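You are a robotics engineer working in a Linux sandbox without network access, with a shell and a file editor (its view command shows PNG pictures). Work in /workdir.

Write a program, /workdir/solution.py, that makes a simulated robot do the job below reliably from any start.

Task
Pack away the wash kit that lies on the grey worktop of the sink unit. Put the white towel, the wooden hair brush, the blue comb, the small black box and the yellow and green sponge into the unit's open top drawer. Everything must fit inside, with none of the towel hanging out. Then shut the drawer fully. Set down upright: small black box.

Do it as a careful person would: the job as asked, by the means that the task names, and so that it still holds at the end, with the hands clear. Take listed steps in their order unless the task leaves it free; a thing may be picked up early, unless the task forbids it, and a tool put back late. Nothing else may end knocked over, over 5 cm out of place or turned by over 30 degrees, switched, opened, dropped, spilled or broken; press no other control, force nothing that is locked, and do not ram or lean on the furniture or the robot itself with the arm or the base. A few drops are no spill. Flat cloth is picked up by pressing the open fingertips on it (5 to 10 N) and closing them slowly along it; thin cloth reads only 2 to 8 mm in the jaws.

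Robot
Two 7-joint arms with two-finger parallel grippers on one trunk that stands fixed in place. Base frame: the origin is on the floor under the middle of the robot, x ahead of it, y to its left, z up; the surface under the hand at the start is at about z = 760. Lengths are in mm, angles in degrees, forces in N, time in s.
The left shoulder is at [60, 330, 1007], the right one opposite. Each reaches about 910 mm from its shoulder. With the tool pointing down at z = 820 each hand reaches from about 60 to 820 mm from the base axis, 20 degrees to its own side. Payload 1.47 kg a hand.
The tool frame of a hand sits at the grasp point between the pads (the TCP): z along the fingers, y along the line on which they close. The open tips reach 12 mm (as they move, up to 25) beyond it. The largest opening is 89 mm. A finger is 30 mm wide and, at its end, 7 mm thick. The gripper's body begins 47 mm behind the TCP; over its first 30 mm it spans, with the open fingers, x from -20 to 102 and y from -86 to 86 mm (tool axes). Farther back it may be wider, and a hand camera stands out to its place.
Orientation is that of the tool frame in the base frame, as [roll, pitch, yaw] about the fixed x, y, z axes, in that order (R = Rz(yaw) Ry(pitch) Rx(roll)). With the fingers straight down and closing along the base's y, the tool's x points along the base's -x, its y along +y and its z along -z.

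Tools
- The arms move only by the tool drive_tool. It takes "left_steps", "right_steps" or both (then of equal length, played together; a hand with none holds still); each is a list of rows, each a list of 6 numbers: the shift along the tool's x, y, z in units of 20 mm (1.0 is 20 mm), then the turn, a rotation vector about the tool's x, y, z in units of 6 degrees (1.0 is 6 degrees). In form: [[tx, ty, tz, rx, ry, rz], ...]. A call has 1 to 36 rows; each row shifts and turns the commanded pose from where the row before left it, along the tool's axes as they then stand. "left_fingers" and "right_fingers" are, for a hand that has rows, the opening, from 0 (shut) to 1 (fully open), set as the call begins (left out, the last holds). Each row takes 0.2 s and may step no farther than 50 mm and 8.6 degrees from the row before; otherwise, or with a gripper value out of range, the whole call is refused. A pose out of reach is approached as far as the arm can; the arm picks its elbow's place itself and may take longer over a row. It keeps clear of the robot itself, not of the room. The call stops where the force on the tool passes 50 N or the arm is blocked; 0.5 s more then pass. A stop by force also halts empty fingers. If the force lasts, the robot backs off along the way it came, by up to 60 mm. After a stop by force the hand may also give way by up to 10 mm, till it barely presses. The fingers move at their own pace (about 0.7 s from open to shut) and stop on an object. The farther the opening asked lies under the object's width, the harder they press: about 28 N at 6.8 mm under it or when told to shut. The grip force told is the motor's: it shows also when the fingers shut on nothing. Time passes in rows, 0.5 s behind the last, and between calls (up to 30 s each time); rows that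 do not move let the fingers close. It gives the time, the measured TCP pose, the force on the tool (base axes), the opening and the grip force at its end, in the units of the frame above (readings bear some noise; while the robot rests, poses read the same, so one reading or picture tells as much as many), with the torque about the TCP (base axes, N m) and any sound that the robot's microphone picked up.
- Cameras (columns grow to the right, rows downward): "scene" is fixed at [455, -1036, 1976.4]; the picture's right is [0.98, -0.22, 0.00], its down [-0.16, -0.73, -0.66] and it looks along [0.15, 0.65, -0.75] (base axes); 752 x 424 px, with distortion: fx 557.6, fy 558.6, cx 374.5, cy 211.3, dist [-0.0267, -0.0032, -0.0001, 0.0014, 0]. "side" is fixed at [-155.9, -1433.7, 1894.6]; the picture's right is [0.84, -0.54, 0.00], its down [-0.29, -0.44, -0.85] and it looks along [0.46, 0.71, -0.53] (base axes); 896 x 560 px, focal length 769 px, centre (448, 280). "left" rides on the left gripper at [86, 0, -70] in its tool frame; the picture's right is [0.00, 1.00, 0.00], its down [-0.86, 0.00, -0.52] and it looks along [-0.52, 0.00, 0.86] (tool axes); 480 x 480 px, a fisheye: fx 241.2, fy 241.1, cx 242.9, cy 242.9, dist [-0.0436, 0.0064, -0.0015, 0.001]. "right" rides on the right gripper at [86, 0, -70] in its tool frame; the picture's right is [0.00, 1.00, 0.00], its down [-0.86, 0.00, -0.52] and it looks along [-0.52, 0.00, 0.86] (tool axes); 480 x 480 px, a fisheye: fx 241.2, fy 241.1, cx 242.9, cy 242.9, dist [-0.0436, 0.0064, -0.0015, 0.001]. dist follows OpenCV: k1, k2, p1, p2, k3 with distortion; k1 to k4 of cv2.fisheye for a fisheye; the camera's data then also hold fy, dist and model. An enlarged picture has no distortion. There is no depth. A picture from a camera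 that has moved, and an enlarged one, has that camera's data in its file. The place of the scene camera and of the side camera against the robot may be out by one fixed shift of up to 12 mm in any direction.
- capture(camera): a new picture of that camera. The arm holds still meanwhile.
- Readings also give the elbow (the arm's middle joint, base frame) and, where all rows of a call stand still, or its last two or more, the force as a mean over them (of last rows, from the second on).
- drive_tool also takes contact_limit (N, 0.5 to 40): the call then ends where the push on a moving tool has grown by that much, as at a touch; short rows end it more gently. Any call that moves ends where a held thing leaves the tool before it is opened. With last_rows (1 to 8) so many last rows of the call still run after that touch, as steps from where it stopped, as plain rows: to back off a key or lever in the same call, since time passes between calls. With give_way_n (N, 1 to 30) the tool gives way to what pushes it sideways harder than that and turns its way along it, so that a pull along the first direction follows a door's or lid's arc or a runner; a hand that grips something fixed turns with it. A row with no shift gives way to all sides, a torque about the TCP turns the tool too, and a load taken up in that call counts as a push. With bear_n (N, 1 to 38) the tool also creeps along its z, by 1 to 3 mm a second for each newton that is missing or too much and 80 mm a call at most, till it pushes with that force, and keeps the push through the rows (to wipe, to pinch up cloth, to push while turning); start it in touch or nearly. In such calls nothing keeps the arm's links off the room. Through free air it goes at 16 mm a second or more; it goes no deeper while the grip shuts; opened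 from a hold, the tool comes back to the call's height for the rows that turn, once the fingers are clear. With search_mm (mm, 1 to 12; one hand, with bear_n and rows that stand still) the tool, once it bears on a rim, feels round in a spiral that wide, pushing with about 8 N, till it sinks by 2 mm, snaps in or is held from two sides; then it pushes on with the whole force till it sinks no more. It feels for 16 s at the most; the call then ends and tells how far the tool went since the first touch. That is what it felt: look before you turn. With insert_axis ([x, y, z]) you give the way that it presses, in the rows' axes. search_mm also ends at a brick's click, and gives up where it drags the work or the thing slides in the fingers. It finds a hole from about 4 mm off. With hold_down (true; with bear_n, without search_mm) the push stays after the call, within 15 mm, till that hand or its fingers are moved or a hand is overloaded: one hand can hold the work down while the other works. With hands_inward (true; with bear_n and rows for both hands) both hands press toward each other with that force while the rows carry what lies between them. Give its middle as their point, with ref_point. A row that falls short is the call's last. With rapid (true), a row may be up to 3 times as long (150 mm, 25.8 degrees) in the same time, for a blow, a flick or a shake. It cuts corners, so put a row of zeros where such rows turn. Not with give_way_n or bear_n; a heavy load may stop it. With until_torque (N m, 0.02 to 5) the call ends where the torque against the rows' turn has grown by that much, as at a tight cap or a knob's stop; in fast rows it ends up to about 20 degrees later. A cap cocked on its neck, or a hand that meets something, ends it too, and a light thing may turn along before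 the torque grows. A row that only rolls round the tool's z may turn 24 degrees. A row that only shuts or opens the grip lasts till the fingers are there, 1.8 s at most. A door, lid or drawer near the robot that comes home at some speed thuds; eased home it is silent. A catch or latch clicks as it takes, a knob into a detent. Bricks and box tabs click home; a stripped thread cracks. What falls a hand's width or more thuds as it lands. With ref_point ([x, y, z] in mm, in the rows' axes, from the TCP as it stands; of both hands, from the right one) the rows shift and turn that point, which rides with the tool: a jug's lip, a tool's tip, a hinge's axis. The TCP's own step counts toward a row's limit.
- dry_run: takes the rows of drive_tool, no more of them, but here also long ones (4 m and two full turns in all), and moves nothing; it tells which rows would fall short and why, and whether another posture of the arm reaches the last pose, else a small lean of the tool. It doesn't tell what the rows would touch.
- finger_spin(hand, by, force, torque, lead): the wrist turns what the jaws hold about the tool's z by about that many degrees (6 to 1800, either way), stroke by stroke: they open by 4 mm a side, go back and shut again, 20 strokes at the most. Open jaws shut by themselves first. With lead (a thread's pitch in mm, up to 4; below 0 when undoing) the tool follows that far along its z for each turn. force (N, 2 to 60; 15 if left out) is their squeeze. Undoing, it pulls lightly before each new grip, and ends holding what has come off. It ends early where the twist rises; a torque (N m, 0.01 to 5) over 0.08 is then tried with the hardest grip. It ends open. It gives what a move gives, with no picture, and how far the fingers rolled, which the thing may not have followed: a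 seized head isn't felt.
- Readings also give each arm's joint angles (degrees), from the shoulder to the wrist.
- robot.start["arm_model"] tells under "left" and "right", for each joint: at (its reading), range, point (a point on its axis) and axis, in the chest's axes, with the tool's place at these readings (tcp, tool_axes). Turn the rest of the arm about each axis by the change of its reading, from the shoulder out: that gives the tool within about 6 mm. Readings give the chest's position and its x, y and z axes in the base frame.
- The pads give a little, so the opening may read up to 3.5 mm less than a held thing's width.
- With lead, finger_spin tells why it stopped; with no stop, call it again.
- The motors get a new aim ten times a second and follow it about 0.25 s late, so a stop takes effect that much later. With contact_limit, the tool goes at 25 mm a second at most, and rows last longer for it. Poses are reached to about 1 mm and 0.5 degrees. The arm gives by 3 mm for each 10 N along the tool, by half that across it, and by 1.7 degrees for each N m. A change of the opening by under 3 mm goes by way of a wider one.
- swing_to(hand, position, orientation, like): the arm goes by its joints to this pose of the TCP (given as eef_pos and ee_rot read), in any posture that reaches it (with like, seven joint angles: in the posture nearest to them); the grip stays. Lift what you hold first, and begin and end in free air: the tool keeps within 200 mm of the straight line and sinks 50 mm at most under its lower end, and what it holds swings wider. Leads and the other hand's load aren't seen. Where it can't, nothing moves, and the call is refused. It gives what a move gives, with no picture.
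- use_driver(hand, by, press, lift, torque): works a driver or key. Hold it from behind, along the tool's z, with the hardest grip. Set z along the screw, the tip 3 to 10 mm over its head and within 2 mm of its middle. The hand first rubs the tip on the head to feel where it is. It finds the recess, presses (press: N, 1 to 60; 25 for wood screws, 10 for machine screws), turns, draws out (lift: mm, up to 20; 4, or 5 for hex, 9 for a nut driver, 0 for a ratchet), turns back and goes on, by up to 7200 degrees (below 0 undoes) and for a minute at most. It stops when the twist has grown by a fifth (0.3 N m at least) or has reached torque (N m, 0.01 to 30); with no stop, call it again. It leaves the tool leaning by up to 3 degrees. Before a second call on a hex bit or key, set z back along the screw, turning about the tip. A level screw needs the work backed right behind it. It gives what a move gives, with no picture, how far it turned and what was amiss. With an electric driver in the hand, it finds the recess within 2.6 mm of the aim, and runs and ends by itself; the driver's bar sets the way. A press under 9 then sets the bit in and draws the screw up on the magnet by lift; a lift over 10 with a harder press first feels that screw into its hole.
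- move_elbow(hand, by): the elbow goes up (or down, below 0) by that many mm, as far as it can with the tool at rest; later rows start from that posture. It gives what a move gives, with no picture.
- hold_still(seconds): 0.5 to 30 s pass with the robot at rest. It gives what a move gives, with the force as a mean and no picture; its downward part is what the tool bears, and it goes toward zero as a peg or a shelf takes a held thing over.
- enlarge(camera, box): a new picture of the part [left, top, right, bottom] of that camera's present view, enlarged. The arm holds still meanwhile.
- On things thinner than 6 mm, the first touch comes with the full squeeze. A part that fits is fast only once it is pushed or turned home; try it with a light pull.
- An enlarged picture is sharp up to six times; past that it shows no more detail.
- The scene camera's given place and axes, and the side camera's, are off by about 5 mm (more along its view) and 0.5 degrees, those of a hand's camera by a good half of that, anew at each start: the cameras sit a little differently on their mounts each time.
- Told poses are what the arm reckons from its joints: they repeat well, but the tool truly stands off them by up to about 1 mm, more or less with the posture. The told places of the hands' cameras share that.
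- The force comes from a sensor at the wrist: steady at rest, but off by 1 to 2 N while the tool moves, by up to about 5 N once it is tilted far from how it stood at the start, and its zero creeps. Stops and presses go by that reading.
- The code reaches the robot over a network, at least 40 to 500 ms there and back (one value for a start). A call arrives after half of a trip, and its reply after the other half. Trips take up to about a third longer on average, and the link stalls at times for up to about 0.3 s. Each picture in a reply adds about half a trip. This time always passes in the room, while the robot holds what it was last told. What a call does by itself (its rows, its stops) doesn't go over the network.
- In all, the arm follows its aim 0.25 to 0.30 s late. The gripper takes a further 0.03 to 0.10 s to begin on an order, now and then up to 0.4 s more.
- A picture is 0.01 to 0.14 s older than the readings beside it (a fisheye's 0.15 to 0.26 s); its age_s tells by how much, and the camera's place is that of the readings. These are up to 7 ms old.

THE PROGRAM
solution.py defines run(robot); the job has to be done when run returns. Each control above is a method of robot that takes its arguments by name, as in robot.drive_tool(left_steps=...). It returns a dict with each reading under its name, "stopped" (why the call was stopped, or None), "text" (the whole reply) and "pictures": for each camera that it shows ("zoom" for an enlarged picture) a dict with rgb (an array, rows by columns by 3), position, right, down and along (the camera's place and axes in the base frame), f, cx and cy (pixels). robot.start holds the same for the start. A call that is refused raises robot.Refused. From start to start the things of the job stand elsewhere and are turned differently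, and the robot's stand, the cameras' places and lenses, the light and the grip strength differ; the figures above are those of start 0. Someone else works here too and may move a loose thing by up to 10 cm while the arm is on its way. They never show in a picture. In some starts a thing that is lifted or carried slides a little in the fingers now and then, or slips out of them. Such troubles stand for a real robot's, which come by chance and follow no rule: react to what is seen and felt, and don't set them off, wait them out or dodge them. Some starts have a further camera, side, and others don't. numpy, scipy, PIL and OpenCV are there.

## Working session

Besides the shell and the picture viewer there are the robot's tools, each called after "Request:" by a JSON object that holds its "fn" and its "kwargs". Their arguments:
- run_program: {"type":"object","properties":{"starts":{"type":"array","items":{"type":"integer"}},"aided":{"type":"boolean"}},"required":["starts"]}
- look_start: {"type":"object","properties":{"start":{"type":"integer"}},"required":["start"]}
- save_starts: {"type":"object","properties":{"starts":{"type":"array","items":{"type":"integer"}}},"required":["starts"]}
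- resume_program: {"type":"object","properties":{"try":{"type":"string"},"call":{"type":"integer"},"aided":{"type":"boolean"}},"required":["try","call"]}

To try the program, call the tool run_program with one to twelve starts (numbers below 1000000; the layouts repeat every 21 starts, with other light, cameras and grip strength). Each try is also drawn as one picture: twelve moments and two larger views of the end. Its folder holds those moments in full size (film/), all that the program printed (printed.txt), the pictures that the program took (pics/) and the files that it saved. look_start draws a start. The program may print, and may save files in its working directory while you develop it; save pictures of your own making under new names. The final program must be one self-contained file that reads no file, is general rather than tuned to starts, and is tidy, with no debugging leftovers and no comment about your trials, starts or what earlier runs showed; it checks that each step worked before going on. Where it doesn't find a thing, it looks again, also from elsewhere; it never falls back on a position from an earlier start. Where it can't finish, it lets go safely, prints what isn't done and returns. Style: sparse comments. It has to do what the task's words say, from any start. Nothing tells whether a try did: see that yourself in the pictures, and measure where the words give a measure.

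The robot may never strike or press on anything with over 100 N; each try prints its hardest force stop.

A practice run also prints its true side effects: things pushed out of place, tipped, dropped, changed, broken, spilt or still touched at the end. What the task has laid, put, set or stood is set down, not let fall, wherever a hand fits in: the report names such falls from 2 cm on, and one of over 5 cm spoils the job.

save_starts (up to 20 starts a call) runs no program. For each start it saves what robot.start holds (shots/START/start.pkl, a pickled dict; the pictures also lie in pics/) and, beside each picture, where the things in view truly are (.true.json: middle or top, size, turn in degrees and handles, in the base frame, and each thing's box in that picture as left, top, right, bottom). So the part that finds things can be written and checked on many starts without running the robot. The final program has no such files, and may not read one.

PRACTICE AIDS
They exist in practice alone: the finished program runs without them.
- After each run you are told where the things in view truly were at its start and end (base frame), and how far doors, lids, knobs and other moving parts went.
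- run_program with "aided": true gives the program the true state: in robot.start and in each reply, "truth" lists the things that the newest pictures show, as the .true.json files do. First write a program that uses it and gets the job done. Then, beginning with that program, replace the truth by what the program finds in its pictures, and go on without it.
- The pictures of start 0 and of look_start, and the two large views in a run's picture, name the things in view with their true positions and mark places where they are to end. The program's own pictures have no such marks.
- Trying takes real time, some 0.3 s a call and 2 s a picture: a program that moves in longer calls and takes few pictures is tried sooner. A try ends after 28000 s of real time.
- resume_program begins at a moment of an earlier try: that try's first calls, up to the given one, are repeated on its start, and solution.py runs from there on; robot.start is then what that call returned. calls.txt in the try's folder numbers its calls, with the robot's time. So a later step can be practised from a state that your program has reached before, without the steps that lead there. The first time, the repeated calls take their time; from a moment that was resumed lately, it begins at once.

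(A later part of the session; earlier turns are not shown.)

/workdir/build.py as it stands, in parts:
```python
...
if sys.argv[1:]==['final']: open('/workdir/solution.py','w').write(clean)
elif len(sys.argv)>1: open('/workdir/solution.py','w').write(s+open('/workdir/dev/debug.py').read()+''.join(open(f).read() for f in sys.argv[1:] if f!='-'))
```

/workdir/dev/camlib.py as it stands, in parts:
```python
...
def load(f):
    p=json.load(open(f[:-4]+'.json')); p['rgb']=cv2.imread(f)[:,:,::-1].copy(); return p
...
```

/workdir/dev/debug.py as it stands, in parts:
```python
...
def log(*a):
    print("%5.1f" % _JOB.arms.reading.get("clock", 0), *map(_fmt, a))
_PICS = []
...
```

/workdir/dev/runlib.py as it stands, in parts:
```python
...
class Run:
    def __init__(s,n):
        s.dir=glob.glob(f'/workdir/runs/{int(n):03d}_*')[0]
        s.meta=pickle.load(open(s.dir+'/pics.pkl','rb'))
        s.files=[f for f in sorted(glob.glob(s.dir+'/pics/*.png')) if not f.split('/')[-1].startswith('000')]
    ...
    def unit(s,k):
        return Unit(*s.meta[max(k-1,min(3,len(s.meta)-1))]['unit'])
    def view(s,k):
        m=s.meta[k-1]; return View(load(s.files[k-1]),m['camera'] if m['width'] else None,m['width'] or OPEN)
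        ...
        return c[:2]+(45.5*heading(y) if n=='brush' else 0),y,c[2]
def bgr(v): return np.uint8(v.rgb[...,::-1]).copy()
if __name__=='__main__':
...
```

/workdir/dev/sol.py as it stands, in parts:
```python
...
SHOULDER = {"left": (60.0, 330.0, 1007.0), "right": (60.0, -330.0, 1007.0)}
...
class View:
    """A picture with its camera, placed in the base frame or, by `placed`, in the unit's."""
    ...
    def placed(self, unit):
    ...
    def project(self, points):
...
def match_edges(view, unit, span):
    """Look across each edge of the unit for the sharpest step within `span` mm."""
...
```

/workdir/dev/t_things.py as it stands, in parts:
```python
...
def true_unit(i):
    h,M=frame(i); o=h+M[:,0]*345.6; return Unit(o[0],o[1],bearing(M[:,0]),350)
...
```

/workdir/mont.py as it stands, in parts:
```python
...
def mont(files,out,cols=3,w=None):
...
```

Request:
{"fn": "run_program", "kwargs": {"starts": [0,3,8,13,11,19], "aided": true}}

```text
start 0: the program ran to its end; ended at 76 s after 37 calls; force stops 0; side effects: none; picture: runs/007_start0/film.png
truly, at the start (base frame, mm): white neck towel middle [874.0, -497.0, 913.0], its own corners [[707.0, -394.0, 920.0], [699.0, -569.0, 913.0], [1031.0, -585.0, 920.0], [1039.0, -411.0, 913.0]], 100% lying open; top wash unit drawer inside top [541.0, -380.0, 760.0], turned -90.0 degrees; wooden hair brush middle [802.0, -318.0, 928.0], turned -159.0 degrees; comb middle [786.0, -240.0, 912.0], turned 180.0 degrees; sponge middle [892.0, -163.0, 926.0]; small black box middle [871.0, -57.0, 930.0], turned -128.0 degrees; top wash unit drawer middle [476.0, -380.0, 780.0], slid to 350.0 (shut 0.0, open 475.0)
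truly, at the end (base frame, mm): white neck towel middle [874.0, -497.0, 913.0], its own corners [[707.0, -394.0, 920.0], [699.0, -569.0, 913.0], [1031.0, -585.0, 920.0], [1039.0, -411.0, 913.0]], 100% lying open; wooden hair brush middle [802.0, -318.0, 928.0], turned -159.0 degrees; comb middle [786.0, -240.0, 912.0], turned 180.0 degrees; sponge middle [892.0, -163.0, 926.0]; small black box middle [871.0, -57.0, 930.0], turned -128.0 degrees; top wash unit drawer middle [826.0, -380.0, 780.0], slid to -0.0 (shut 0.0, open 475.0)
truly, parts that move: top wash unit drawer slides from 0 (shut) to 475 (open) mm: 350 at the start, -0 to 350 on the way, -0 at the end; second wash unit drawer slides from 0 (shut) to 475 (open) mm: 0 at the start, 0 to 0 on the way, 0 at the end; tap lever turns from 0 (shut) to 40 (open) degrees: -0 at the start, -0 to -0 on the way, -0 at the end; tap spout turns from 0 (shut) to 60 (open) degrees: 0 at the start, 0 to 0 on the way, 0 at the end; third wash unit drawer slides from 0 (shut) to 475 (open) mm: 0 at the start, 0 to 0 on the way, 0 at the end
  0.0 unit (571 -381 0.0 349) 383 86
  0.0 park left 1
 14.6 reach right (-176 5.1 1066 -7.9 31 0.0) 1
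 20.9 reach right (186 185 1186 24 31 0.0) 1
 24.5 reach right (209 -14 1175 -33 41 0.0) 1
 27.4 unit (576 -382 -0.2 350) 609 84 (2.3 35 -45 0.4 2.3 -2.8)
 27.4 jug (532 263) 63 ((540 263) (540 263))
 27.4 seen#3 brush(187 48 201) e3.2 d(4 -1 -0) | comb(210 141 180) e2.7 d(1 -2 0)
 27.4 seen#3 box(293 325 142) e3.0 d(-0 -1 -0) | sponge(316 219 152) e1.6 d(1 -1 -1)
 27.4 seen#3 brush(184 49 196) e3.5 d(0 0 -6) | sponge(314 217 154) e4.1 d(-1 -4 1)
 27.4 reach right (252 -107 1032 -12 30 0.0) 1
 31.9 reach right (261 284 1024 52 50 0.0) 1
 35.4 seen#5 box(294 321 142) e2.7 d(1 -5 -1)
 35.4 seen#6 box(294 322 142) e1.0 d(0 -4 0)
 35.4 reach right (269 243 1016 -28 55 0.0) 1
 39.6 seen#7 brush(182 46 206) e1.9 d(-1 -2 4) | sponge(313 220 153) e1.8 d(-2 -1 0)
 39.6 reach right (-176 4.9 1066 -7.5 31 0.0) 1
 43.8 real 114
 43.8 reach right (-365 -140 790 30 75 0.0) 2
 49.6 push right (-335 -140 790 30 75 0.0) 358 (41 -29 -143 150 38 68 -162)
 66.5 pushed (0.3 -140 789 29 75 0.7) (-2.7 1.8 0.2) None
 69.6 pushed -9.0 (-2.0 0.6 0.3) : [330.0, -110.0]
chest position: [0.1, -0.0, 1007.0]
chest axes: [[1.0, 0.0, 0.0001], [0.0, 1.0, 0.0], [-0.0001, 0.0, 1.0]]
heard: click
stopped in row 12 (right hand): the force on the tool changed by as much as was asked; the commanded pose now lies on the row's line, as far along as the tool got
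True
 71.1 park right 1
 76.1 real 192

start 3: the program ran to its end; ended at 72 s after 39 calls; force stops 0; side effects: none; picture: runs/007_start3/film.png
truly, at the start (base frame, mm): white neck towel middle [597.0, 924.0, 913.0], its own corners [[494.0, 757.0, 920.0], [669.0, 749.0, 913.0], [684.0, 1081.0, 920.0], [511.0, 1089.0, 913.0]], 100% lying open; top wash unit drawer inside top [480.0, 591.0, 760.0], turned 0.0 degrees; wooden hair brush middle [421.0, 841.0, 928.0], turned 77.0 degrees; comb middle [295.0, 888.0, 912.0], turned 93.0 degrees; sponge middle [189.0, 807.0, 926.0]; small black box middle [209.0, 682.0, 930.0], turned 58.0 degrees; top wash unit drawer middle [480.0, 527.0, 780.0], slid to 350.0 (shut 0.0, open 475.0)
truly, at the end (base frame, mm): white neck towel middle [597.0, 924.0, 913.0], its own corners [[494.0, 757.0, 920.0], [669.0, 749.0, 913.0], [684.0, 1081.0, 920.0], [511.0, 1089.0, 913.0]], 100% lying open; wooden hair brush middle [421.0, 841.0, 928.0], turned 77.0 degrees; comb middle [295.0, 888.0, 912.0], turned 93.0 degrees; sponge middle [189.0, 807.0, 926.0]; small black box middle [209.0, 682.0, 930.0], turned 58.0 degrees; top wash unit drawer middle [480.0, 877.0, 780.0], slid to -0.0 (shut 0.0, open 475.0); second wash unit drawer middle [480.0, 877.0, 636.0], slid to 0.0 (shut 0.0, open 475.0)
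truly, parts that move: top wash unit drawer slides from 0 (shut) to 475 (open) mm: 350 at the start, -0 to 350 on the way, -0 at the end; second wash unit drawer slides from 0 (shut) to 475 (open) mm: 0 at the start, 0 to 0 on the way, 0 at the end; third wash unit drawer slides from 0 (shut) to 475 (open) mm: 0 at the start, 0 to 0 on the way, 0 at the end
  0.0 unit (480 624 90 350) 316 87
  0.0 park right 1
 13.2 reach left (-152 35 1066 -70 31 0.0) 1
 18.6 reach left (182 199 1186 1.9 31 0.0) 1
 21.9 reach left (257 -30 1186 -52 31 0.0) 1
 24.7 unit (480 628 90 351) 581 87 (21 38 -14 2.0 -2.8 -0.7)
 24.7 jug (500 263) 65 ((500 263) (508 263))
 24.7 seen#3 comb(260 188 184) e4.2 d(2 2 1)
 24.7 seen#3 brush(255 50 339) e2.8 d(-2 -0 -8) | comb(259 187 183) e2.4 d(-0 1 -1) | box(51 271 -21) e4.7 d(-2 1 11) | sponge(177 293 148) e2.5 d(0 2 1)
 24.7 seen#3 brush(256 53 353) e3.0 d(-1 3 5)
 24.7 reach left (268 -65 1035 -40 20 0.0) 1
 28.8 reach left (51 271 1041 -21 0.0 0.0) 1
 32.2 seen#5 comb(258 182 0.4) e3.7 d(-0 -4 -3) | box(56 272 61) e2.8 d(4 1 2) | sponge(177 292 146) e1.5 d(-0 -0 -1)
 32.2 seen#6 box(56 272 60) e3.2 d(3 1 2)
 32.2 reach left (177 292 1036 -34 0.0 0.0) 1
 34.8 seen#7 comb(259 186 182) e2.8 d(0 -1 -1) | sponge(178 293 147) e1.5 d(1 1 -0)
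 34.8 reach left (-153 35 1066 -69 31 0.0) 1
 38.1 real 94
 38.1 reach left (-364 0.0 858 -30 30 0.0) 2
 43.0 push left (-334 0.0 858 -30 30 0.0) 253 (-69 -46 91 142 29 37 60)
 55.9 pushed (-80 1.0 854 -30 30 -0.1) (-0.9 -0.7 -0.4) None
 55.9 pushed 976 (-0.9 -0.7 -0.4) th: 88.8
right_gripper_force: 0.1
right_joint angles: [-19.4, -24.0, -16.3, 104.1, -6.6, 98.8, 7.2]
right_elbow: [-14.0, -320.2, 1295.1]
left joints allow a turn about the tool's z of: [260.0, -180.0]
chest position: [-0.1, 0.1, 1007.0]
chest axes: [[1.0, 0.0, 0.0], [0.0, 1.0, 0.0], [0.0, 0.0, 1.0]]
 57.3 reach left (-112 -140 825 -30 75 0.0) 2
 61.7 push left (-82 -140 825 -30 75 0.0) 106 (-114 -92 112 127 37 -3.8 68)
 67.2 pushed (0.2 -141 825 -31 75 0.6) (-1.4 -0.3 -1.2) None
 70.5 pushed 2.8 (-0.8 0.7 0.0) f: [340.0, -180.0]
chest position: [-0.1, 0.0, 1007.0]
chest axes: [[1.0, 0.0, 0.0], [0.0, 1.0, 0.0001], [0.0, -0.0001, 1.0]]
heard: click
stopped in row 13 (left hand): the force on the tool changed by as much as was asked; the commanded pose now lies on the row's line, as far along as the tool got
True
 72.0 park left None
TROUBLE no way to draw back the left arm
 72.0 real 176

start 8: the program ran to its end; ended at 81 s after 39 calls; force stops 0; side effects: none; picture: runs/007_start8/film.png
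truly, at the start (base frame, mm): white neck towel middle [898.0, 196.0, 913.0], its own corners [[708.0, 151.0, 920.0], [826.0, 22.0, 913.0], [1072.0, 246.0, 920.0], [954.0, 374.0, 913.0]], 100% lying open; top wash unit drawer inside top [581.0, 43.0, 760.0], turned -45.0 degrees; wooden hair brush middle [711.0, 291.0, 928.0], turned -165.0 degrees; comb middle [581.0, 381.0, 912.0], turned 179.0 degrees; sponge middle [598.0, 175.0, 926.0]; small black box middle [791.0, 428.0, 930.0], turned 13.0 degrees; top wash unit drawer middle [535.0, -2.0, 780.0], slid to 350.0 (shut 0.0, open 475.0)
truly, at the end (base frame, mm): white neck towel middle [898.0, 196.0, 913.0], its own corners [[708.0, 151.0, 920.0], [826.0, 22.0, 913.0], [1072.0, 246.0, 920.0], [954.0, 374.0, 913.0]], 100% lying open; wooden hair brush middle [711.0, 291.0, 928.0], turned -165.0 degrees; comb middle [581.0, 381.0, 912.0], turned 179.0 degrees; sponge middle [598.0, 175.0, 926.0]; small black box middle [791.0, 428.0, 930.0], turned 13.0 degrees; top wash unit drawer middle [782.0, 245.0, 780.0], slid to -0.0 (shut 0.0, open 475.0); second wash unit drawer middle [782.0, 245.0, 636.0], slid to 0.0 (shut 0.0, open 475.0); third wash unit drawer middle [782.0, 245.0, 493.0], slid to 0.0 (shut 0.0, open 475.0)
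truly, parts that move: top wash unit drawer slides from 0 (shut) to 475 (open) mm: 350 at the start, -0 to 350 on the way, -0 at the end; second wash unit drawer slides from 0 (shut) to 475 (open) mm: 0 at the start, 0 to 0 on the way, 0 at the end; third wash unit drawer slides from 0 (shut) to 475 (open) mm: 0 at the start, 0 to 0 on the way, 0 at the end; right wash unit sink cupboard door turns from 0 (shut) to 94 (open) degrees: 0 at the start, 0 to 0 on the way, 0 at the end
  0.0 unit (602 66 45 350) 378 89
  0.0 park right 1
 14.5 reach left (-143 37 1066 -84 31 0.0) 1
 19.7 reach left (184 211 1186 -17 31 0.0) 1
 23.3 reach left (262 23 1175 -78 41 0.0) 1
 26.9 unit (607 67 45 350) 681 86 (17 -2.3 9.3 2.3 1.3 0.1)
 26.9 jug (420 263) 54 ((404 255) (388 -169))
 26.9 seen#3 comb(202 239 134) e4.3 d(-1 -3 -0) | sponge(68 81 12) e2.4 d(-2 -2 0)
 26.9 seen#3 brush(195 105 152) e3.1 d(2 -3 2) | comb(203 237 135) e2.8 d(0 -4 1) | box(384 125 59) e2.7 d(-1 -2 1)
 26.9 seen#3 
 26.9 reach left (278 -41 1032 -52 30 0.0) 1
 31.4 reach left (337 134 1028 -11 45 0.0) 1
 34.5 seen#5 box(381 126 148)! e3.2 d(-4 -1 -1)
 34.5 seen#6 
 34.5 reach left (68 81 1036 12 0.0 0.0) 1
 38.3 seen#7 brush(194 106 151) e4.5 d(1 -3 1) | comb(204 237 134) e3.2 d(1 -4 -0) | sponge(71 82 13) e1.3 d(1 -1 1)
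 38.3 reach left (-143 37 1066 -84 31 0.0) 1
 43.0 real 115
 43.0 reach left (-357 0.0 858 -90 0.0 30) 1
 48.9 push left (-327 0.0 858 -90 0.0 30) 252 (93 45 -33 81 -5.8 71 24)
 62.0 pushed (-75 -1.1 858 -90 0.1 30) (-2.5 -0.4 -0.3) None
 62.0 pushed 979 (-2.5 -0.4 -0.3) .7
right_gripper_force: 0.0
right_joint angles: [-21.9, -23.6, -14.6, 104.3, -5.8, 98.7, 6.4]
right_elbow: [-11.0, -315.8, 1296.0]
left joints allow a turn about the tool's z of: [190.0, -210.0]
chest position: [0.1, 0.0, 1006.9]
chest axes: [[1.0, 0.0, 0.0], [0.0, 1.0, 0.0001], [0.0, -0.0001, 1.0]]
 63.7 reach left (-113 140 790 -30 75 0.0) 2
 70.7 push left (-83 140 790 -30 75 0.0) 106 (66 27 -4.2 142 -100 71 169)
 76.2 pushed (1.4 140 789 -29 75 -0.7) (-1.1 0.1 -0.1) None
 79.5 pushed 2.5 (-1.0 1.0 0.6)  tool's z of: [360.0, 0.0]
chest position: [0.1, 0.1, 1006.9]
chest axes: [[1.0, 0.0, 0.0], [0.0, 1.0, 0.0], [0.0, 0.0, 1.0]]
heard: click
stopped in row 13 (left hand): the force on the tool changed by as much as was asked; the commanded pose now lies on the row's line, as far along as the tool got
True
 81.1 park left None
TROUBLE no way to draw back the left arm
 81.1 real 207

start 13: the program ran to its end; ended at 105 s after 58 calls; force stops 0; side effects: none; picture: runs/007_start13/film.png
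truly, at the start (base frame, mm): white neck towel middle [924.0, -497.0, 913.0], its own corners [[757.0, -394.0, 920.0], [749.0, -569.0, 913.0], [1081.0, -585.0, 920.0], [1089.0, -411.0, 913.0]], 100% lying open; top wash unit drawer inside top [591.0, -380.0, 760.0], turned -90.0 degrees; wooden hair brush middle [688.0, -347.0, 928.0], turned 88.0 degrees; comb middle [819.0, -198.0, 912.0], turned -9.0 degrees; sponge middle [730.0, -71.0, 926.0]; small black box middle [872.0, -366.0, 930.0], turned -140.0 degrees; top wash unit drawer middle [526.0, -380.0, 780.0], slid to 350.0 (shut 0.0, open 475.0)
truly, at the end (base frame, mm): white neck towel middle [924.0, -497.0, 913.0], its own corners [[757.0, -394.0, 920.0], [749.0, -569.0, 913.0], [1081.0, -585.0, 920.0], [1089.0, -411.0, 913.0]], 100% lying open; wooden hair brush middle [688.0, -347.0, 928.0], turned 88.0 degrees; comb middle [819.0, -198.0, 912.0], turned -9.0 degrees; sponge middle [730.0, -71.0, 926.0]; small black box middle [872.0, -366.0, 930.0], turned -140.0 degrees; top wash unit drawer middle [876.0, -380.0, 780.0], slid to -0.0 (shut 0.0, open 475.0)
truly, parts that move: top wash unit drawer slides from 0 (shut) to 475 (open) mm: 350 at the start, -0 to 350 on the way, -0 at the end; second wash unit drawer slides from 0 (shut) to 475 (open) mm: 0 at the start, 0 to 0 on the way, 0 at the end; third wash unit drawer slides from 0 (shut) to 475 (open) mm: 0 at the start, 0 to 0 on the way, 0 at the end
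een#3 box(264 15 130) e2.9 d(10 -1 -1)
 27.1 reach right (204 -107 1032 -12 30 0.0) 1
 31.2 reach right (227 -16 1028 40 45 0.0) 1
 34.1 seen#5 comb(207 191 -9.2) e1.8 d(6 7 -0)
 34.1 seen#6 box(264 15 125)! e3.4 d(10 -1 -5)
 34.1 reach right (106 308 1037 34 15 0.0) 1
 37.9 seen#7 sponge(121 314 32) e1.5 d(10 3 0)
 37.9 reach right (-175 4.4 1066 -6.6 31 0.0) 1
 41.3 real 110
 41.3 reach right (-362 -140 790 30 75 0.0) 2
 46.7 push right (-332 -140 790 30 75 0.0) 355 (-4.7 -92 -121 151 -38 58 -96)
 63.5 pushed (3.9 -141 789 32 75 -1.5) (-1.5 0.6 1.0) None
 66.3 pushed -83 (0.3 0.3 0.0) pper_force: 22.6
right_joint angles: [78.7, -104.9, -108.9, 114.7, -44.8, 12.4, -69.5]
right_elbow: [54.0, -612.9, 915.0]
right joints allow a turn about the tool's z of: [330.0, -120.0]
chest position: [-0.0, -0.1, 1007.1]
chest axes: [[1.0, 0.0, 0.0], [0.0, 1.0, 0.0], [0.0, 0.0, 1.0]]
heard: click
 67.8 reach right (-8.8 -140 825 -0.0 60 0.0) 1
 72.5 push right (21 -140 825 -0.0 60 0.0) -0.3 (103 -52 -128 138 -10 -39 -44)
 73.8 pushed (-1.4 -140 824 -0.3 60 0.2) (0.1 0.1 -0.3) None
 77.0 pushed -91 (-2.2 1.1 0.0) _gripper_force: 22.1
right_joint angles: [107.6, -53.0, -128.6, 131.8, -7.3, -36.8, -44.2]
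right_elbow: [176.0, -559.0, 1156.9]
right joints allow a turn about the tool's z of: [320.0, -180.0]
chest position: [-0.1, -0.1, 1007.1]
chest axes: [[1.0, 0.0, 0.0001], [0.0, 1.0, 0.0], [-0.0001, 0.0, 1.0]]
 78.5 reach right (-8.1 -140 825 -0.0 60 0.0) 1
 83.2 push right (22 -140 825 -0.0 60 0.0) -1.1 (103 -52 -127 137 -9.3 -39 -45)
 84.5 pushed (-0.6 -140 825 -0.3 60 0.2) (0.4 0.3 0.1) None
 87.8 pushed -92 (-1.6 0.7 0.0) _gripper_force: 22.1
right_joint angles: [107.3, -53.4, -128.1, 131.7, -6.7, -36.7, -45.1]
right_elbow: [175.0, -561.1, 1156.0]
right joints allow a turn about the tool's z of: [320.0, -180.0]
chest position: [-0.0, -0.1, 1007.1]
chest axes: [[1.0, 0.0, 0.0001], [0.0, 1.0, 0.0], [-0.0001, 0.0, 1.0]]
 89.2 reach right (-8.0 -140 825 -0.0 60 0.0) 1
 94.3 push right (22 -140 825 -0.0 60 0.0) -1.2 (103 -52 -127 137 -8.5 -39 -45)
 95.6 pushed (-0.5 -140 824 -0.3 60 0.2) (0.3 0.4 -0.4) None
 98.9 pushed -93 (-2.5 -0.0 0.6) _gripper_force: 21.7
right_joint angles: [107.0, -53.7, -127.6, 131.7, -6.0, -36.8, -45.9]
right_elbow: [174.9, -561.9, 1155.0]
right joints allow a turn about the tool's z of: [320.0, -180.0]
chest position: [-0.1, -0.1, 1007.1]
chest axes: [[1.0, 0.0, 0.0001], [0.0, 1.0, 0.0], [-0.0001, 0.0, 1.0]]
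False
101.5 park right 1
105.0 real 258

start 11: the program ran to its end; ended at 95 s after 51 calls; force stops 0; side effects: none; picture: runs/007_start11/film.png
truly, at the start (base frame, mm): white neck towel middle [898.0, 196.0, 913.0], its own corners [[708.0, 151.0, 920.0], [826.0, 22.0, 913.0], [1072.0, 246.0, 920.0], [954.0, 374.0, 913.0]], 100% lying open; top wash unit drawer inside top [581.0, 43.0, 760.0], turned -45.0 degrees; wooden hair brush middle [670.0, 203.0, 928.0], turned -115.0 degrees; comb middle [592.0, 284.0, 912.0], turned -150.0 degrees; sponge middle [460.0, 310.0, 926.0]; small black box middle [633.0, 456.0, 930.0], turned 89.0 degrees; top wash unit drawer middle [535.0, -2.0, 780.0], slid to 350.0 (shut 0.0, open 475.0)
truly, at the end (base frame, mm): white neck towel middle [898.0, 196.0, 913.0], its own corners [[708.0, 151.0, 920.0], [826.0, 22.0, 913.0], [1072.0, 246.0, 920.0], [954.0, 374.0, 913.0]], 100% lying open; wooden hair brush middle [670.0, 203.0, 928.0], turned -115.0 degrees; comb middle [592.0, 284.0, 912.0], turned -150.0 degrees; sponge middle [460.0, 310.0, 926.0]; small black box middle [633.0, 456.0, 930.0], turned 89.0 degrees; top wash unit drawer middle [782.0, 245.0, 780.0], slid to 0.6 (shut 0.0, open 475.0); second wash unit drawer middle [782.0, 245.0, 636.0], slid to 0.0 (shut 0.0, open 475.0); third wash unit drawer middle [782.0, 245.0, 493.0], slid to 0.0 (shut 0.0, open 475.0)
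truly, parts that move: top wash unit drawer slides from 0 (shut) to 475 (open) mm: 350 at the start, 0.6 to 350 on the way, 0.6 at the end; second wash unit drawer slides from 0 (shut) to 475 (open) mm: 0 at the start, 0 to 0 on the way, 0 at the end; third wash unit drawer slides from 0 (shut) to 475 (open) mm: 0 at the start, 0 to 0 on the way, 0 at the end; right wash unit sink cupboard door turns from 0 (shut) to 94 (open) degrees: 0 at the start, 0 to 0 on the way, 0 at the end
 161 166) e2.6 d(10 0 1) | box(314 255 138) e2.8 d(11 1 4) | sponge(87 275 104) e2.6 d(9 2 1)
 25.4 seen#3 
 25.4 reach left (267 -45 1034 -53 25 0.0) 1
 29.3 reach left (87 275 1036 -76 0.0 0.0) 1
 34.2 seen#5 comb(158 154 165) e2.1 d(5 -7 -0) | box(305 245 135) e2.0 d(2 -9 1) | sponge(84 263 104) e1.2 d(6 -9 1)
 34.2 reach left (-142 37 1066 -85 31 0.0) 1
 37.6 real 91
 37.6 reach left (-356 0.0 858 -90 0.0 30) 1
 43.1 push left (-326 0.0 858 -90 0.0 30) 251 (63 41 12 79 -34 79 40)
 56.1 pushed (-74 0.5 857 -90 -0.2 30) (-3.0 -0.0 -0.1) None
 56.1 pushed 972 (-3.0 -0.0 -0.1) t_gripper_force: 0.0
right_joint angles: [-24.7, -23.2, -12.7, 104.0, -4.8, 98.8, 5.5]
right_elbow: [-7.0, -311.9, 1296.0]
left joints allow a turn about the tool's z of: [200.0, -210.0]
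chest position: [0.1, -0.0, 1006.9]
chest axes: [[1.0, 0.0, 0.0001], [0.0, 1.0, 0.0001], [-0.0001, -0.0001, 1.0]]
 58.7 reach left (-112 140 790 -30 75 0.0) 2
 65.8 push left (-82 140 790 -30 75 0.0) 105 (60 27 3.2 142 -99 74 168)
 71.3 pushed (-1.3 138 790 -30 75 -0.6) (-2.6 0.6 -1.4) None
 74.5 pushed -82 (0.3 -0.1 0.3) right_gripper_force: 0.1
right_joint angles: [-24.7, -23.2, -12.7, 104.0, -4.8, 98.8, 5.5]
right_elbow: [-7.0, -311.9, 1296.0]
left joints allow a turn about the tool's z of: [360.0, 0.0]
chest position: [0.1, -0.0, 1006.9]
chest axes: [[1.0, 0.0, 0.0], [0.0, 1.0, 0.0], [0.0, 0.0, 1.0]]
heard: click
 76.1 reach left (-6.6 140 790 -30 75 0.0) 1
 79.3 push left (23 140 790 -30 75 0.0) -0.2 (52 26 -6.5 144 -117 68 172)
 80.7 pushed (0.7 138 790 -29 75 -0.9) (0.1 -0.1 0.6) None
 84.0 pushed -83 (0.1 0.1 0.5) _width: 88.8
right_gripper_force: 0.1
right_joint angles: [-24.7, -23.2, -12.7, 104.0, -4.8, 98.8, 5.5]
right_elbow: [-7.0, -311.9, 1296.0]
left joints allow a turn about the tool's z of: [360.0, 0.0]
chest position: [0.1, -0.0, 1006.9]
chest axes: [[1.0, 0.0, 0.0], [0.0, 1.0, 0.0], [0.0, 0.0, 1.0]]
 85.5 reach left (-6.5 140 790 -30 75 0.0) 1
 88.8 push left (23 140 790 -30 75 0.0) -0.3 (53 26 -7.7 144 -117 67 172)
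 90.1 pushed (0.6 139 789 -29 75 -0.9) (0.1 -0.1 0.5) None
 93.4 pushed -87 (0.4 -0.3 0.1) _width: 88.8
right_gripper_force: 0.1
right_joint angles: [-24.7, -23.2, -12.7, 104.0, -4.8, 98.8, 5.5]
right_elbow: [-7.0, -311.9, 1296.0]
left joints allow a turn about the tool's z of: [360.0, 0.0]
chest position: [0.1, -0.0, 1006.9]
chest axes: [[1.0, 0.0, 0.0], [0.0, 1.0, 0.0], [0.0, 0.0, 1.0]]
False
 94.9 park left None
TROUBLE no way to draw back the left arm
 94.9 real 219

start 19: the program ran to its end; ended at 106 s after 58 calls; force stops 0; side effects: none; picture: runs/007_start19/film.png
truly, at the start (base frame, mm): white neck towel middle [924.0, -496.0, 913.0], its own corners [[757.0, -394.0, 920.0], [749.0, -569.0, 913.0], [1082.0, -584.0, 920.0], [1089.0, -410.0, 913.0]], 100% lying open; top wash unit drawer inside top [591.0, -380.0, 760.0], turned -90.0 degrees; wooden hair brush middle [775.0, -330.0, 928.0], turned -180.0 degrees; comb middle [713.0, -240.0, 912.0], turned -180.0 degrees; sponge middle [702.0, -113.0, 926.0]; small black box middle [827.0, -94.0, 930.0], turned -10.0 degrees; top wash unit drawer middle [527.0, -380.0, 780.0], slid to 350.0 (shut 0.0, open 475.0)
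truly, at the end (base frame, mm): white neck towel middle [924.0, -496.0, 913.0], its own corners [[757.0, -394.0, 920.0], [749.0, -569.0, 913.0], [1082.0, -584.0, 920.0], [1089.0, -410.0, 913.0]], 100% lying open; wooden hair brush middle [775.0, -330.0, 928.0], turned -180.0 degrees; comb middle [713.0, -240.0, 912.0], turned -180.0 degrees; sponge middle [702.0, -113.0, 926.0]; small black box middle [827.0, -94.0, 930.0], turned -10.0 degrees; top wash unit drawer middle [877.0, -380.0, 780.0], slid to -0.0 (shut 0.0, open 475.0)
truly, parts that move: top wash unit drawer slides from 0 (shut) to 475 (open) mm: 350 at the start, -0 to 350 on the way, -0 at the end; second wash unit drawer slides from 0 (shut) to 475 (open) mm: 0 at the start, 0 to 0 on the way, 0 at the end; third wash unit drawer slides from 0 (shut) to 475 (open) mm: 0 at the start, 0 to 0 on the way, 0 at the end
.9 seen#5 brush(124 43 184) e1.9 d(12 -6 4) | comb(107 136 -0.4) e3.5 d(11 -3 0) | box(222 284 79) e2.5 d(10 -0 -0)
 34.9 seen#6 box(222 286 79)! e3.0 d(10 2 -1)
 34.9 reach right (80 283 1037 -45 15 0.0) 1
 38.0 seen#7 comb(105 134 0.6) e2.3 d(8 -5 1) | box(216 280 80) e1.9 d(4 -4 1) | sponge(93 260 134) e1.1 d(6 -6 1)
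 38.0 reach right (-175 4.9 1066 -7.5 31 0.0) 1
 41.5 real 109
 41.5 reach right (-363 -140 790 30 75 0.0) 2
 46.7 push right (-333 -140 790 30 75 0.0) 356 (-5.7 -95 -120 150 -41 61 -93)
 63.5 pushed (2.3 -139 788 30 75 0.1) (-1.7 1.6 -1.6) None
 66.7 pushed -83 (-8.3 3.0 0.4) orce: 22.8
right_joint angles: [79.3, -104.6, -108.4, 114.0, -42.5, 13.9, -71.7]
right_elbow: [57.2, -614.1, 916.9]
right joints allow a turn about the tool's z of: [330.0, -110.0]
chest position: [-0.2, 0.1, 1006.8]
chest axes: [[1.0, 0.0, 0.0003], [0.0, 1.0, 0.0], [-0.0003, 0.0, 1.0]]
heard: click
 69.2 reach right (-8.9 -140 825 0.0 60 0.0) 1
 74.7 push right (21 -140 825 0.0 60 0.0) -0.3 (102 -52 -127 137 -11 -37 -45)
 76.0 pushed (-2.0 -141 825 -0.0 60 0.3) (1.7 1.4 -0.2) None
 79.2 pushed -83 (-0.1 1.9 0.4) ht_gripper_force: 23.1
right_joint angles: [106.5, -53.7, -127.7, 131.5, -7.9, -35.5, -45.2]
right_elbow: [172.2, -562.9, 1155.1]
right joints allow a turn about the tool's z of: [320.0, -180.0]
chest position: [0.1, 0.1, 1006.8]
chest axes: [[1.0, 0.0, 0.0001], [0.0, 1.0, 0.0], [-0.0001, 0.0, 1.0]]
 80.7 reach right (-8.9 -140 825 0.0 60 0.0) 1
 86.0 push right (21 -140 825 0.0 60 0.0) -0.3 (102 -52 -126 137 -9.8 -37 -46)
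 87.2 pushed (-1.7 -141 826 -0.0 60 0.2) (1.1 1.4 -0.2) None
 90.5 pushed -83 (-1.2 1.3 0.4) t_gripper_force: 22.6
right_joint angles: [106.3, -53.9, -127.3, 131.5, -7.2, -35.5, -46.0]
right_elbow: [172.2, -562.9, 1153.9]
right joints allow a turn about the tool's z of: [320.0, -180.0]
chest position: [-0.0, 0.1, 1006.8]
chest axes: [[1.0, 0.0, 0.0001], [0.0, 1.0, 0.0], [-0.0001, 0.0, 1.0]]
 92.0 reach right (-8.9 -140 825 0.0 60 0.0) 1
 96.6 push right (21 -140 825 0.0 60 0.0) -0.3 (101 -53 -126 137 -9.3 -37 -46)
 97.9 pushed (-1.0 -141 826 -0.0 60 0.2) (1.5 1.2 -0.1) None
101.2 pushed -83 (-3.6 1.6 0.9) t_gripper_force: 22.2
right_joint angles: [106.0, -54.1, -126.8, 131.5, -6.6, -35.4, -46.7]
right_elbow: [171.1, -564.1, 1152.9]
right joints allow a turn about the tool's z of: [320.0, -180.0]
chest position: [-0.0, 0.1, 1006.8]
chest axes: [[1.0, 0.0, 0.0001], [0.0, 1.0, 0.0], [-0.0001, 0.0, 1.0]]
False
102.6 park right 1
106.1 real 261
```

```bash
cd /workdir && grep -h "unit" runs/007_*/printed.txt; python3 - <<'EOF'
p='/workdir/dev/debug.py'; s=open(p).read()
s=s.replace('''*map(_fmt, a))''','''*map(_fmt, a), file=open("log.txt", "a"))''')
open(p,'w').write(s)
p='/workdir/dev/runlib.py'; s=open(p).read()
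s=s.replace('''        s.dir=glob.glob(f'/workdir/runs/{int(n):03d}_*')[0]
''','''        n=str(n).split('.'); s.dir=glob.glob(f'/workdir/runs/{int(n[0]):03d}_start'+(n[1] if n[1:] else '*'))[0]
        s.start=int(s.dir.split('start')[-1]); s.name=f'{n[0]}.{s.start}'
''')
s=s.replace("def bgr(v)",'''def runs(*ns): return [Run(f"{n}.{d.split('start')[-1]}") for n in ns for d in sorted(glob.glob(f'/workdir/runs/{int(n):03d}_*'))]
def start_views(R): return [View(load(f),c if (c:=f.split('_')[-1][:-4]) in SHOULDER else None) for f in sorted(glob.glob(R.dir+'/pics/000_*.png'))]
def bgr(v)''')
open(p,'w').write(s)
EOF
cd dev; cat > v2.py <<'EOF'
from runlib import *
from t_things import true_unit
ims=[]
for name in ('7.13','7.11','7.0'):
    R=Run(name); U=R.unit(4); T=true_unit(R.start%21); print(name,U,T.x,T.y)
    for k in (1,2,3):
        v=R.view(k).placed(U); pts,mv,found,nrm,n=match_edges(v,U,12)
        im=cv2.resize(bgr(v),None,fx=1.1,fy=1.1)
        for p,q in zip(v.project(pts),found):
            e=np.linalg.norm(p-q); cv2.circle(im,np.int32(q*1.1),2,(0,255,0) if e<0.8 else (0,0,255),-1)
        ims.append(im)
mont(ims,'../pics/m.png',3)
EOF
python3 v2.py
```

```text
  0.0 unit (571 -381 0.0 349) 383 86
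 27.4 unit (576 -382 -0.2 350) 609 84 (2.3 35 -45 0.4 2.3 -2.8)
  0.0 unit (599 64 45 349) 412 89
 25.4 unit (597 62 45 349) 503 61 (-19 -75 -84 1.8 1.9 0.1)
  0.0 unit (619 -385 -0.0 348) 333 82
 27.1 unit (618 -381 -0.2 347) 434 65 (49 -83 28 2.1 5.6 0.3)
  0.0 unit (618 -382 0.1 348) 316 77
 27.4 unit (618 -380 0.5 348) 435 65 (25 -90 25 1.9 0.7 3.0)
  0.0 unit (480 624 90 350) 316 87
 24.7 unit (480 628 90 351) 581 87 (21 38 -14 2.0 -2.8 -0.7)
  0.0 unit (602 66 45 350) 378 89
 26.9 unit (607 67 45 350) 681 86 (17 -2.3 9.3 2.3 1.3 0.1)
7.13 Unit(x=np.float64(617.6446794550545), y=np.float64(-381.17614051495974), yaw=np.float64(-0.2369860018536066), pull=np.float64(347.1751778905596), mounts={'left': array([ 6.48099224,  1.4052714 , -3.87779221, -0.36537693,  0.3596053 ,
       -0.00844101]), 'right': array([ 4.93832176, -8.26422315,  2.84939069,  0.20730574,  0.56271986,
        0.03178732])}) 625.6 -380.0
7.11 Unit(x=np.float64(597.0154573023767), y=np.float64(61.993500933213674), yaw=np.float64(44.851280690503856), pull=np.float64(348.7787360502456), mounts={'left': array([-1.90700465, -7.46736492, -8.44081419,  0.17697575,  0.19057925,
        0.00965725]), 'right': array([ 0.26164243, -0.5154241 ,  1.17980132, -0.53676719,  0.23561087,
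       -0.13308441])}) 605.0761035780708 67.57610357807084
7.0 Unit(x=np.float64(576.0109988721872), y=np.float64(-382.14783563226194), yaw=np.float64(-0.24631741117162276), pull=np.float64(349.8938125584593), mounts={'left': array([ 0.06976897,  4.77965882,  0.91575688, -0.38403296,  0.19275647,
       -0.0766445 ]), 'right': array([ 0.22547642,  3.45170333, -4.4978159 ,  0.04316861,  0.23115627,
       -0.27631256])}) 575.6 -380.0
```

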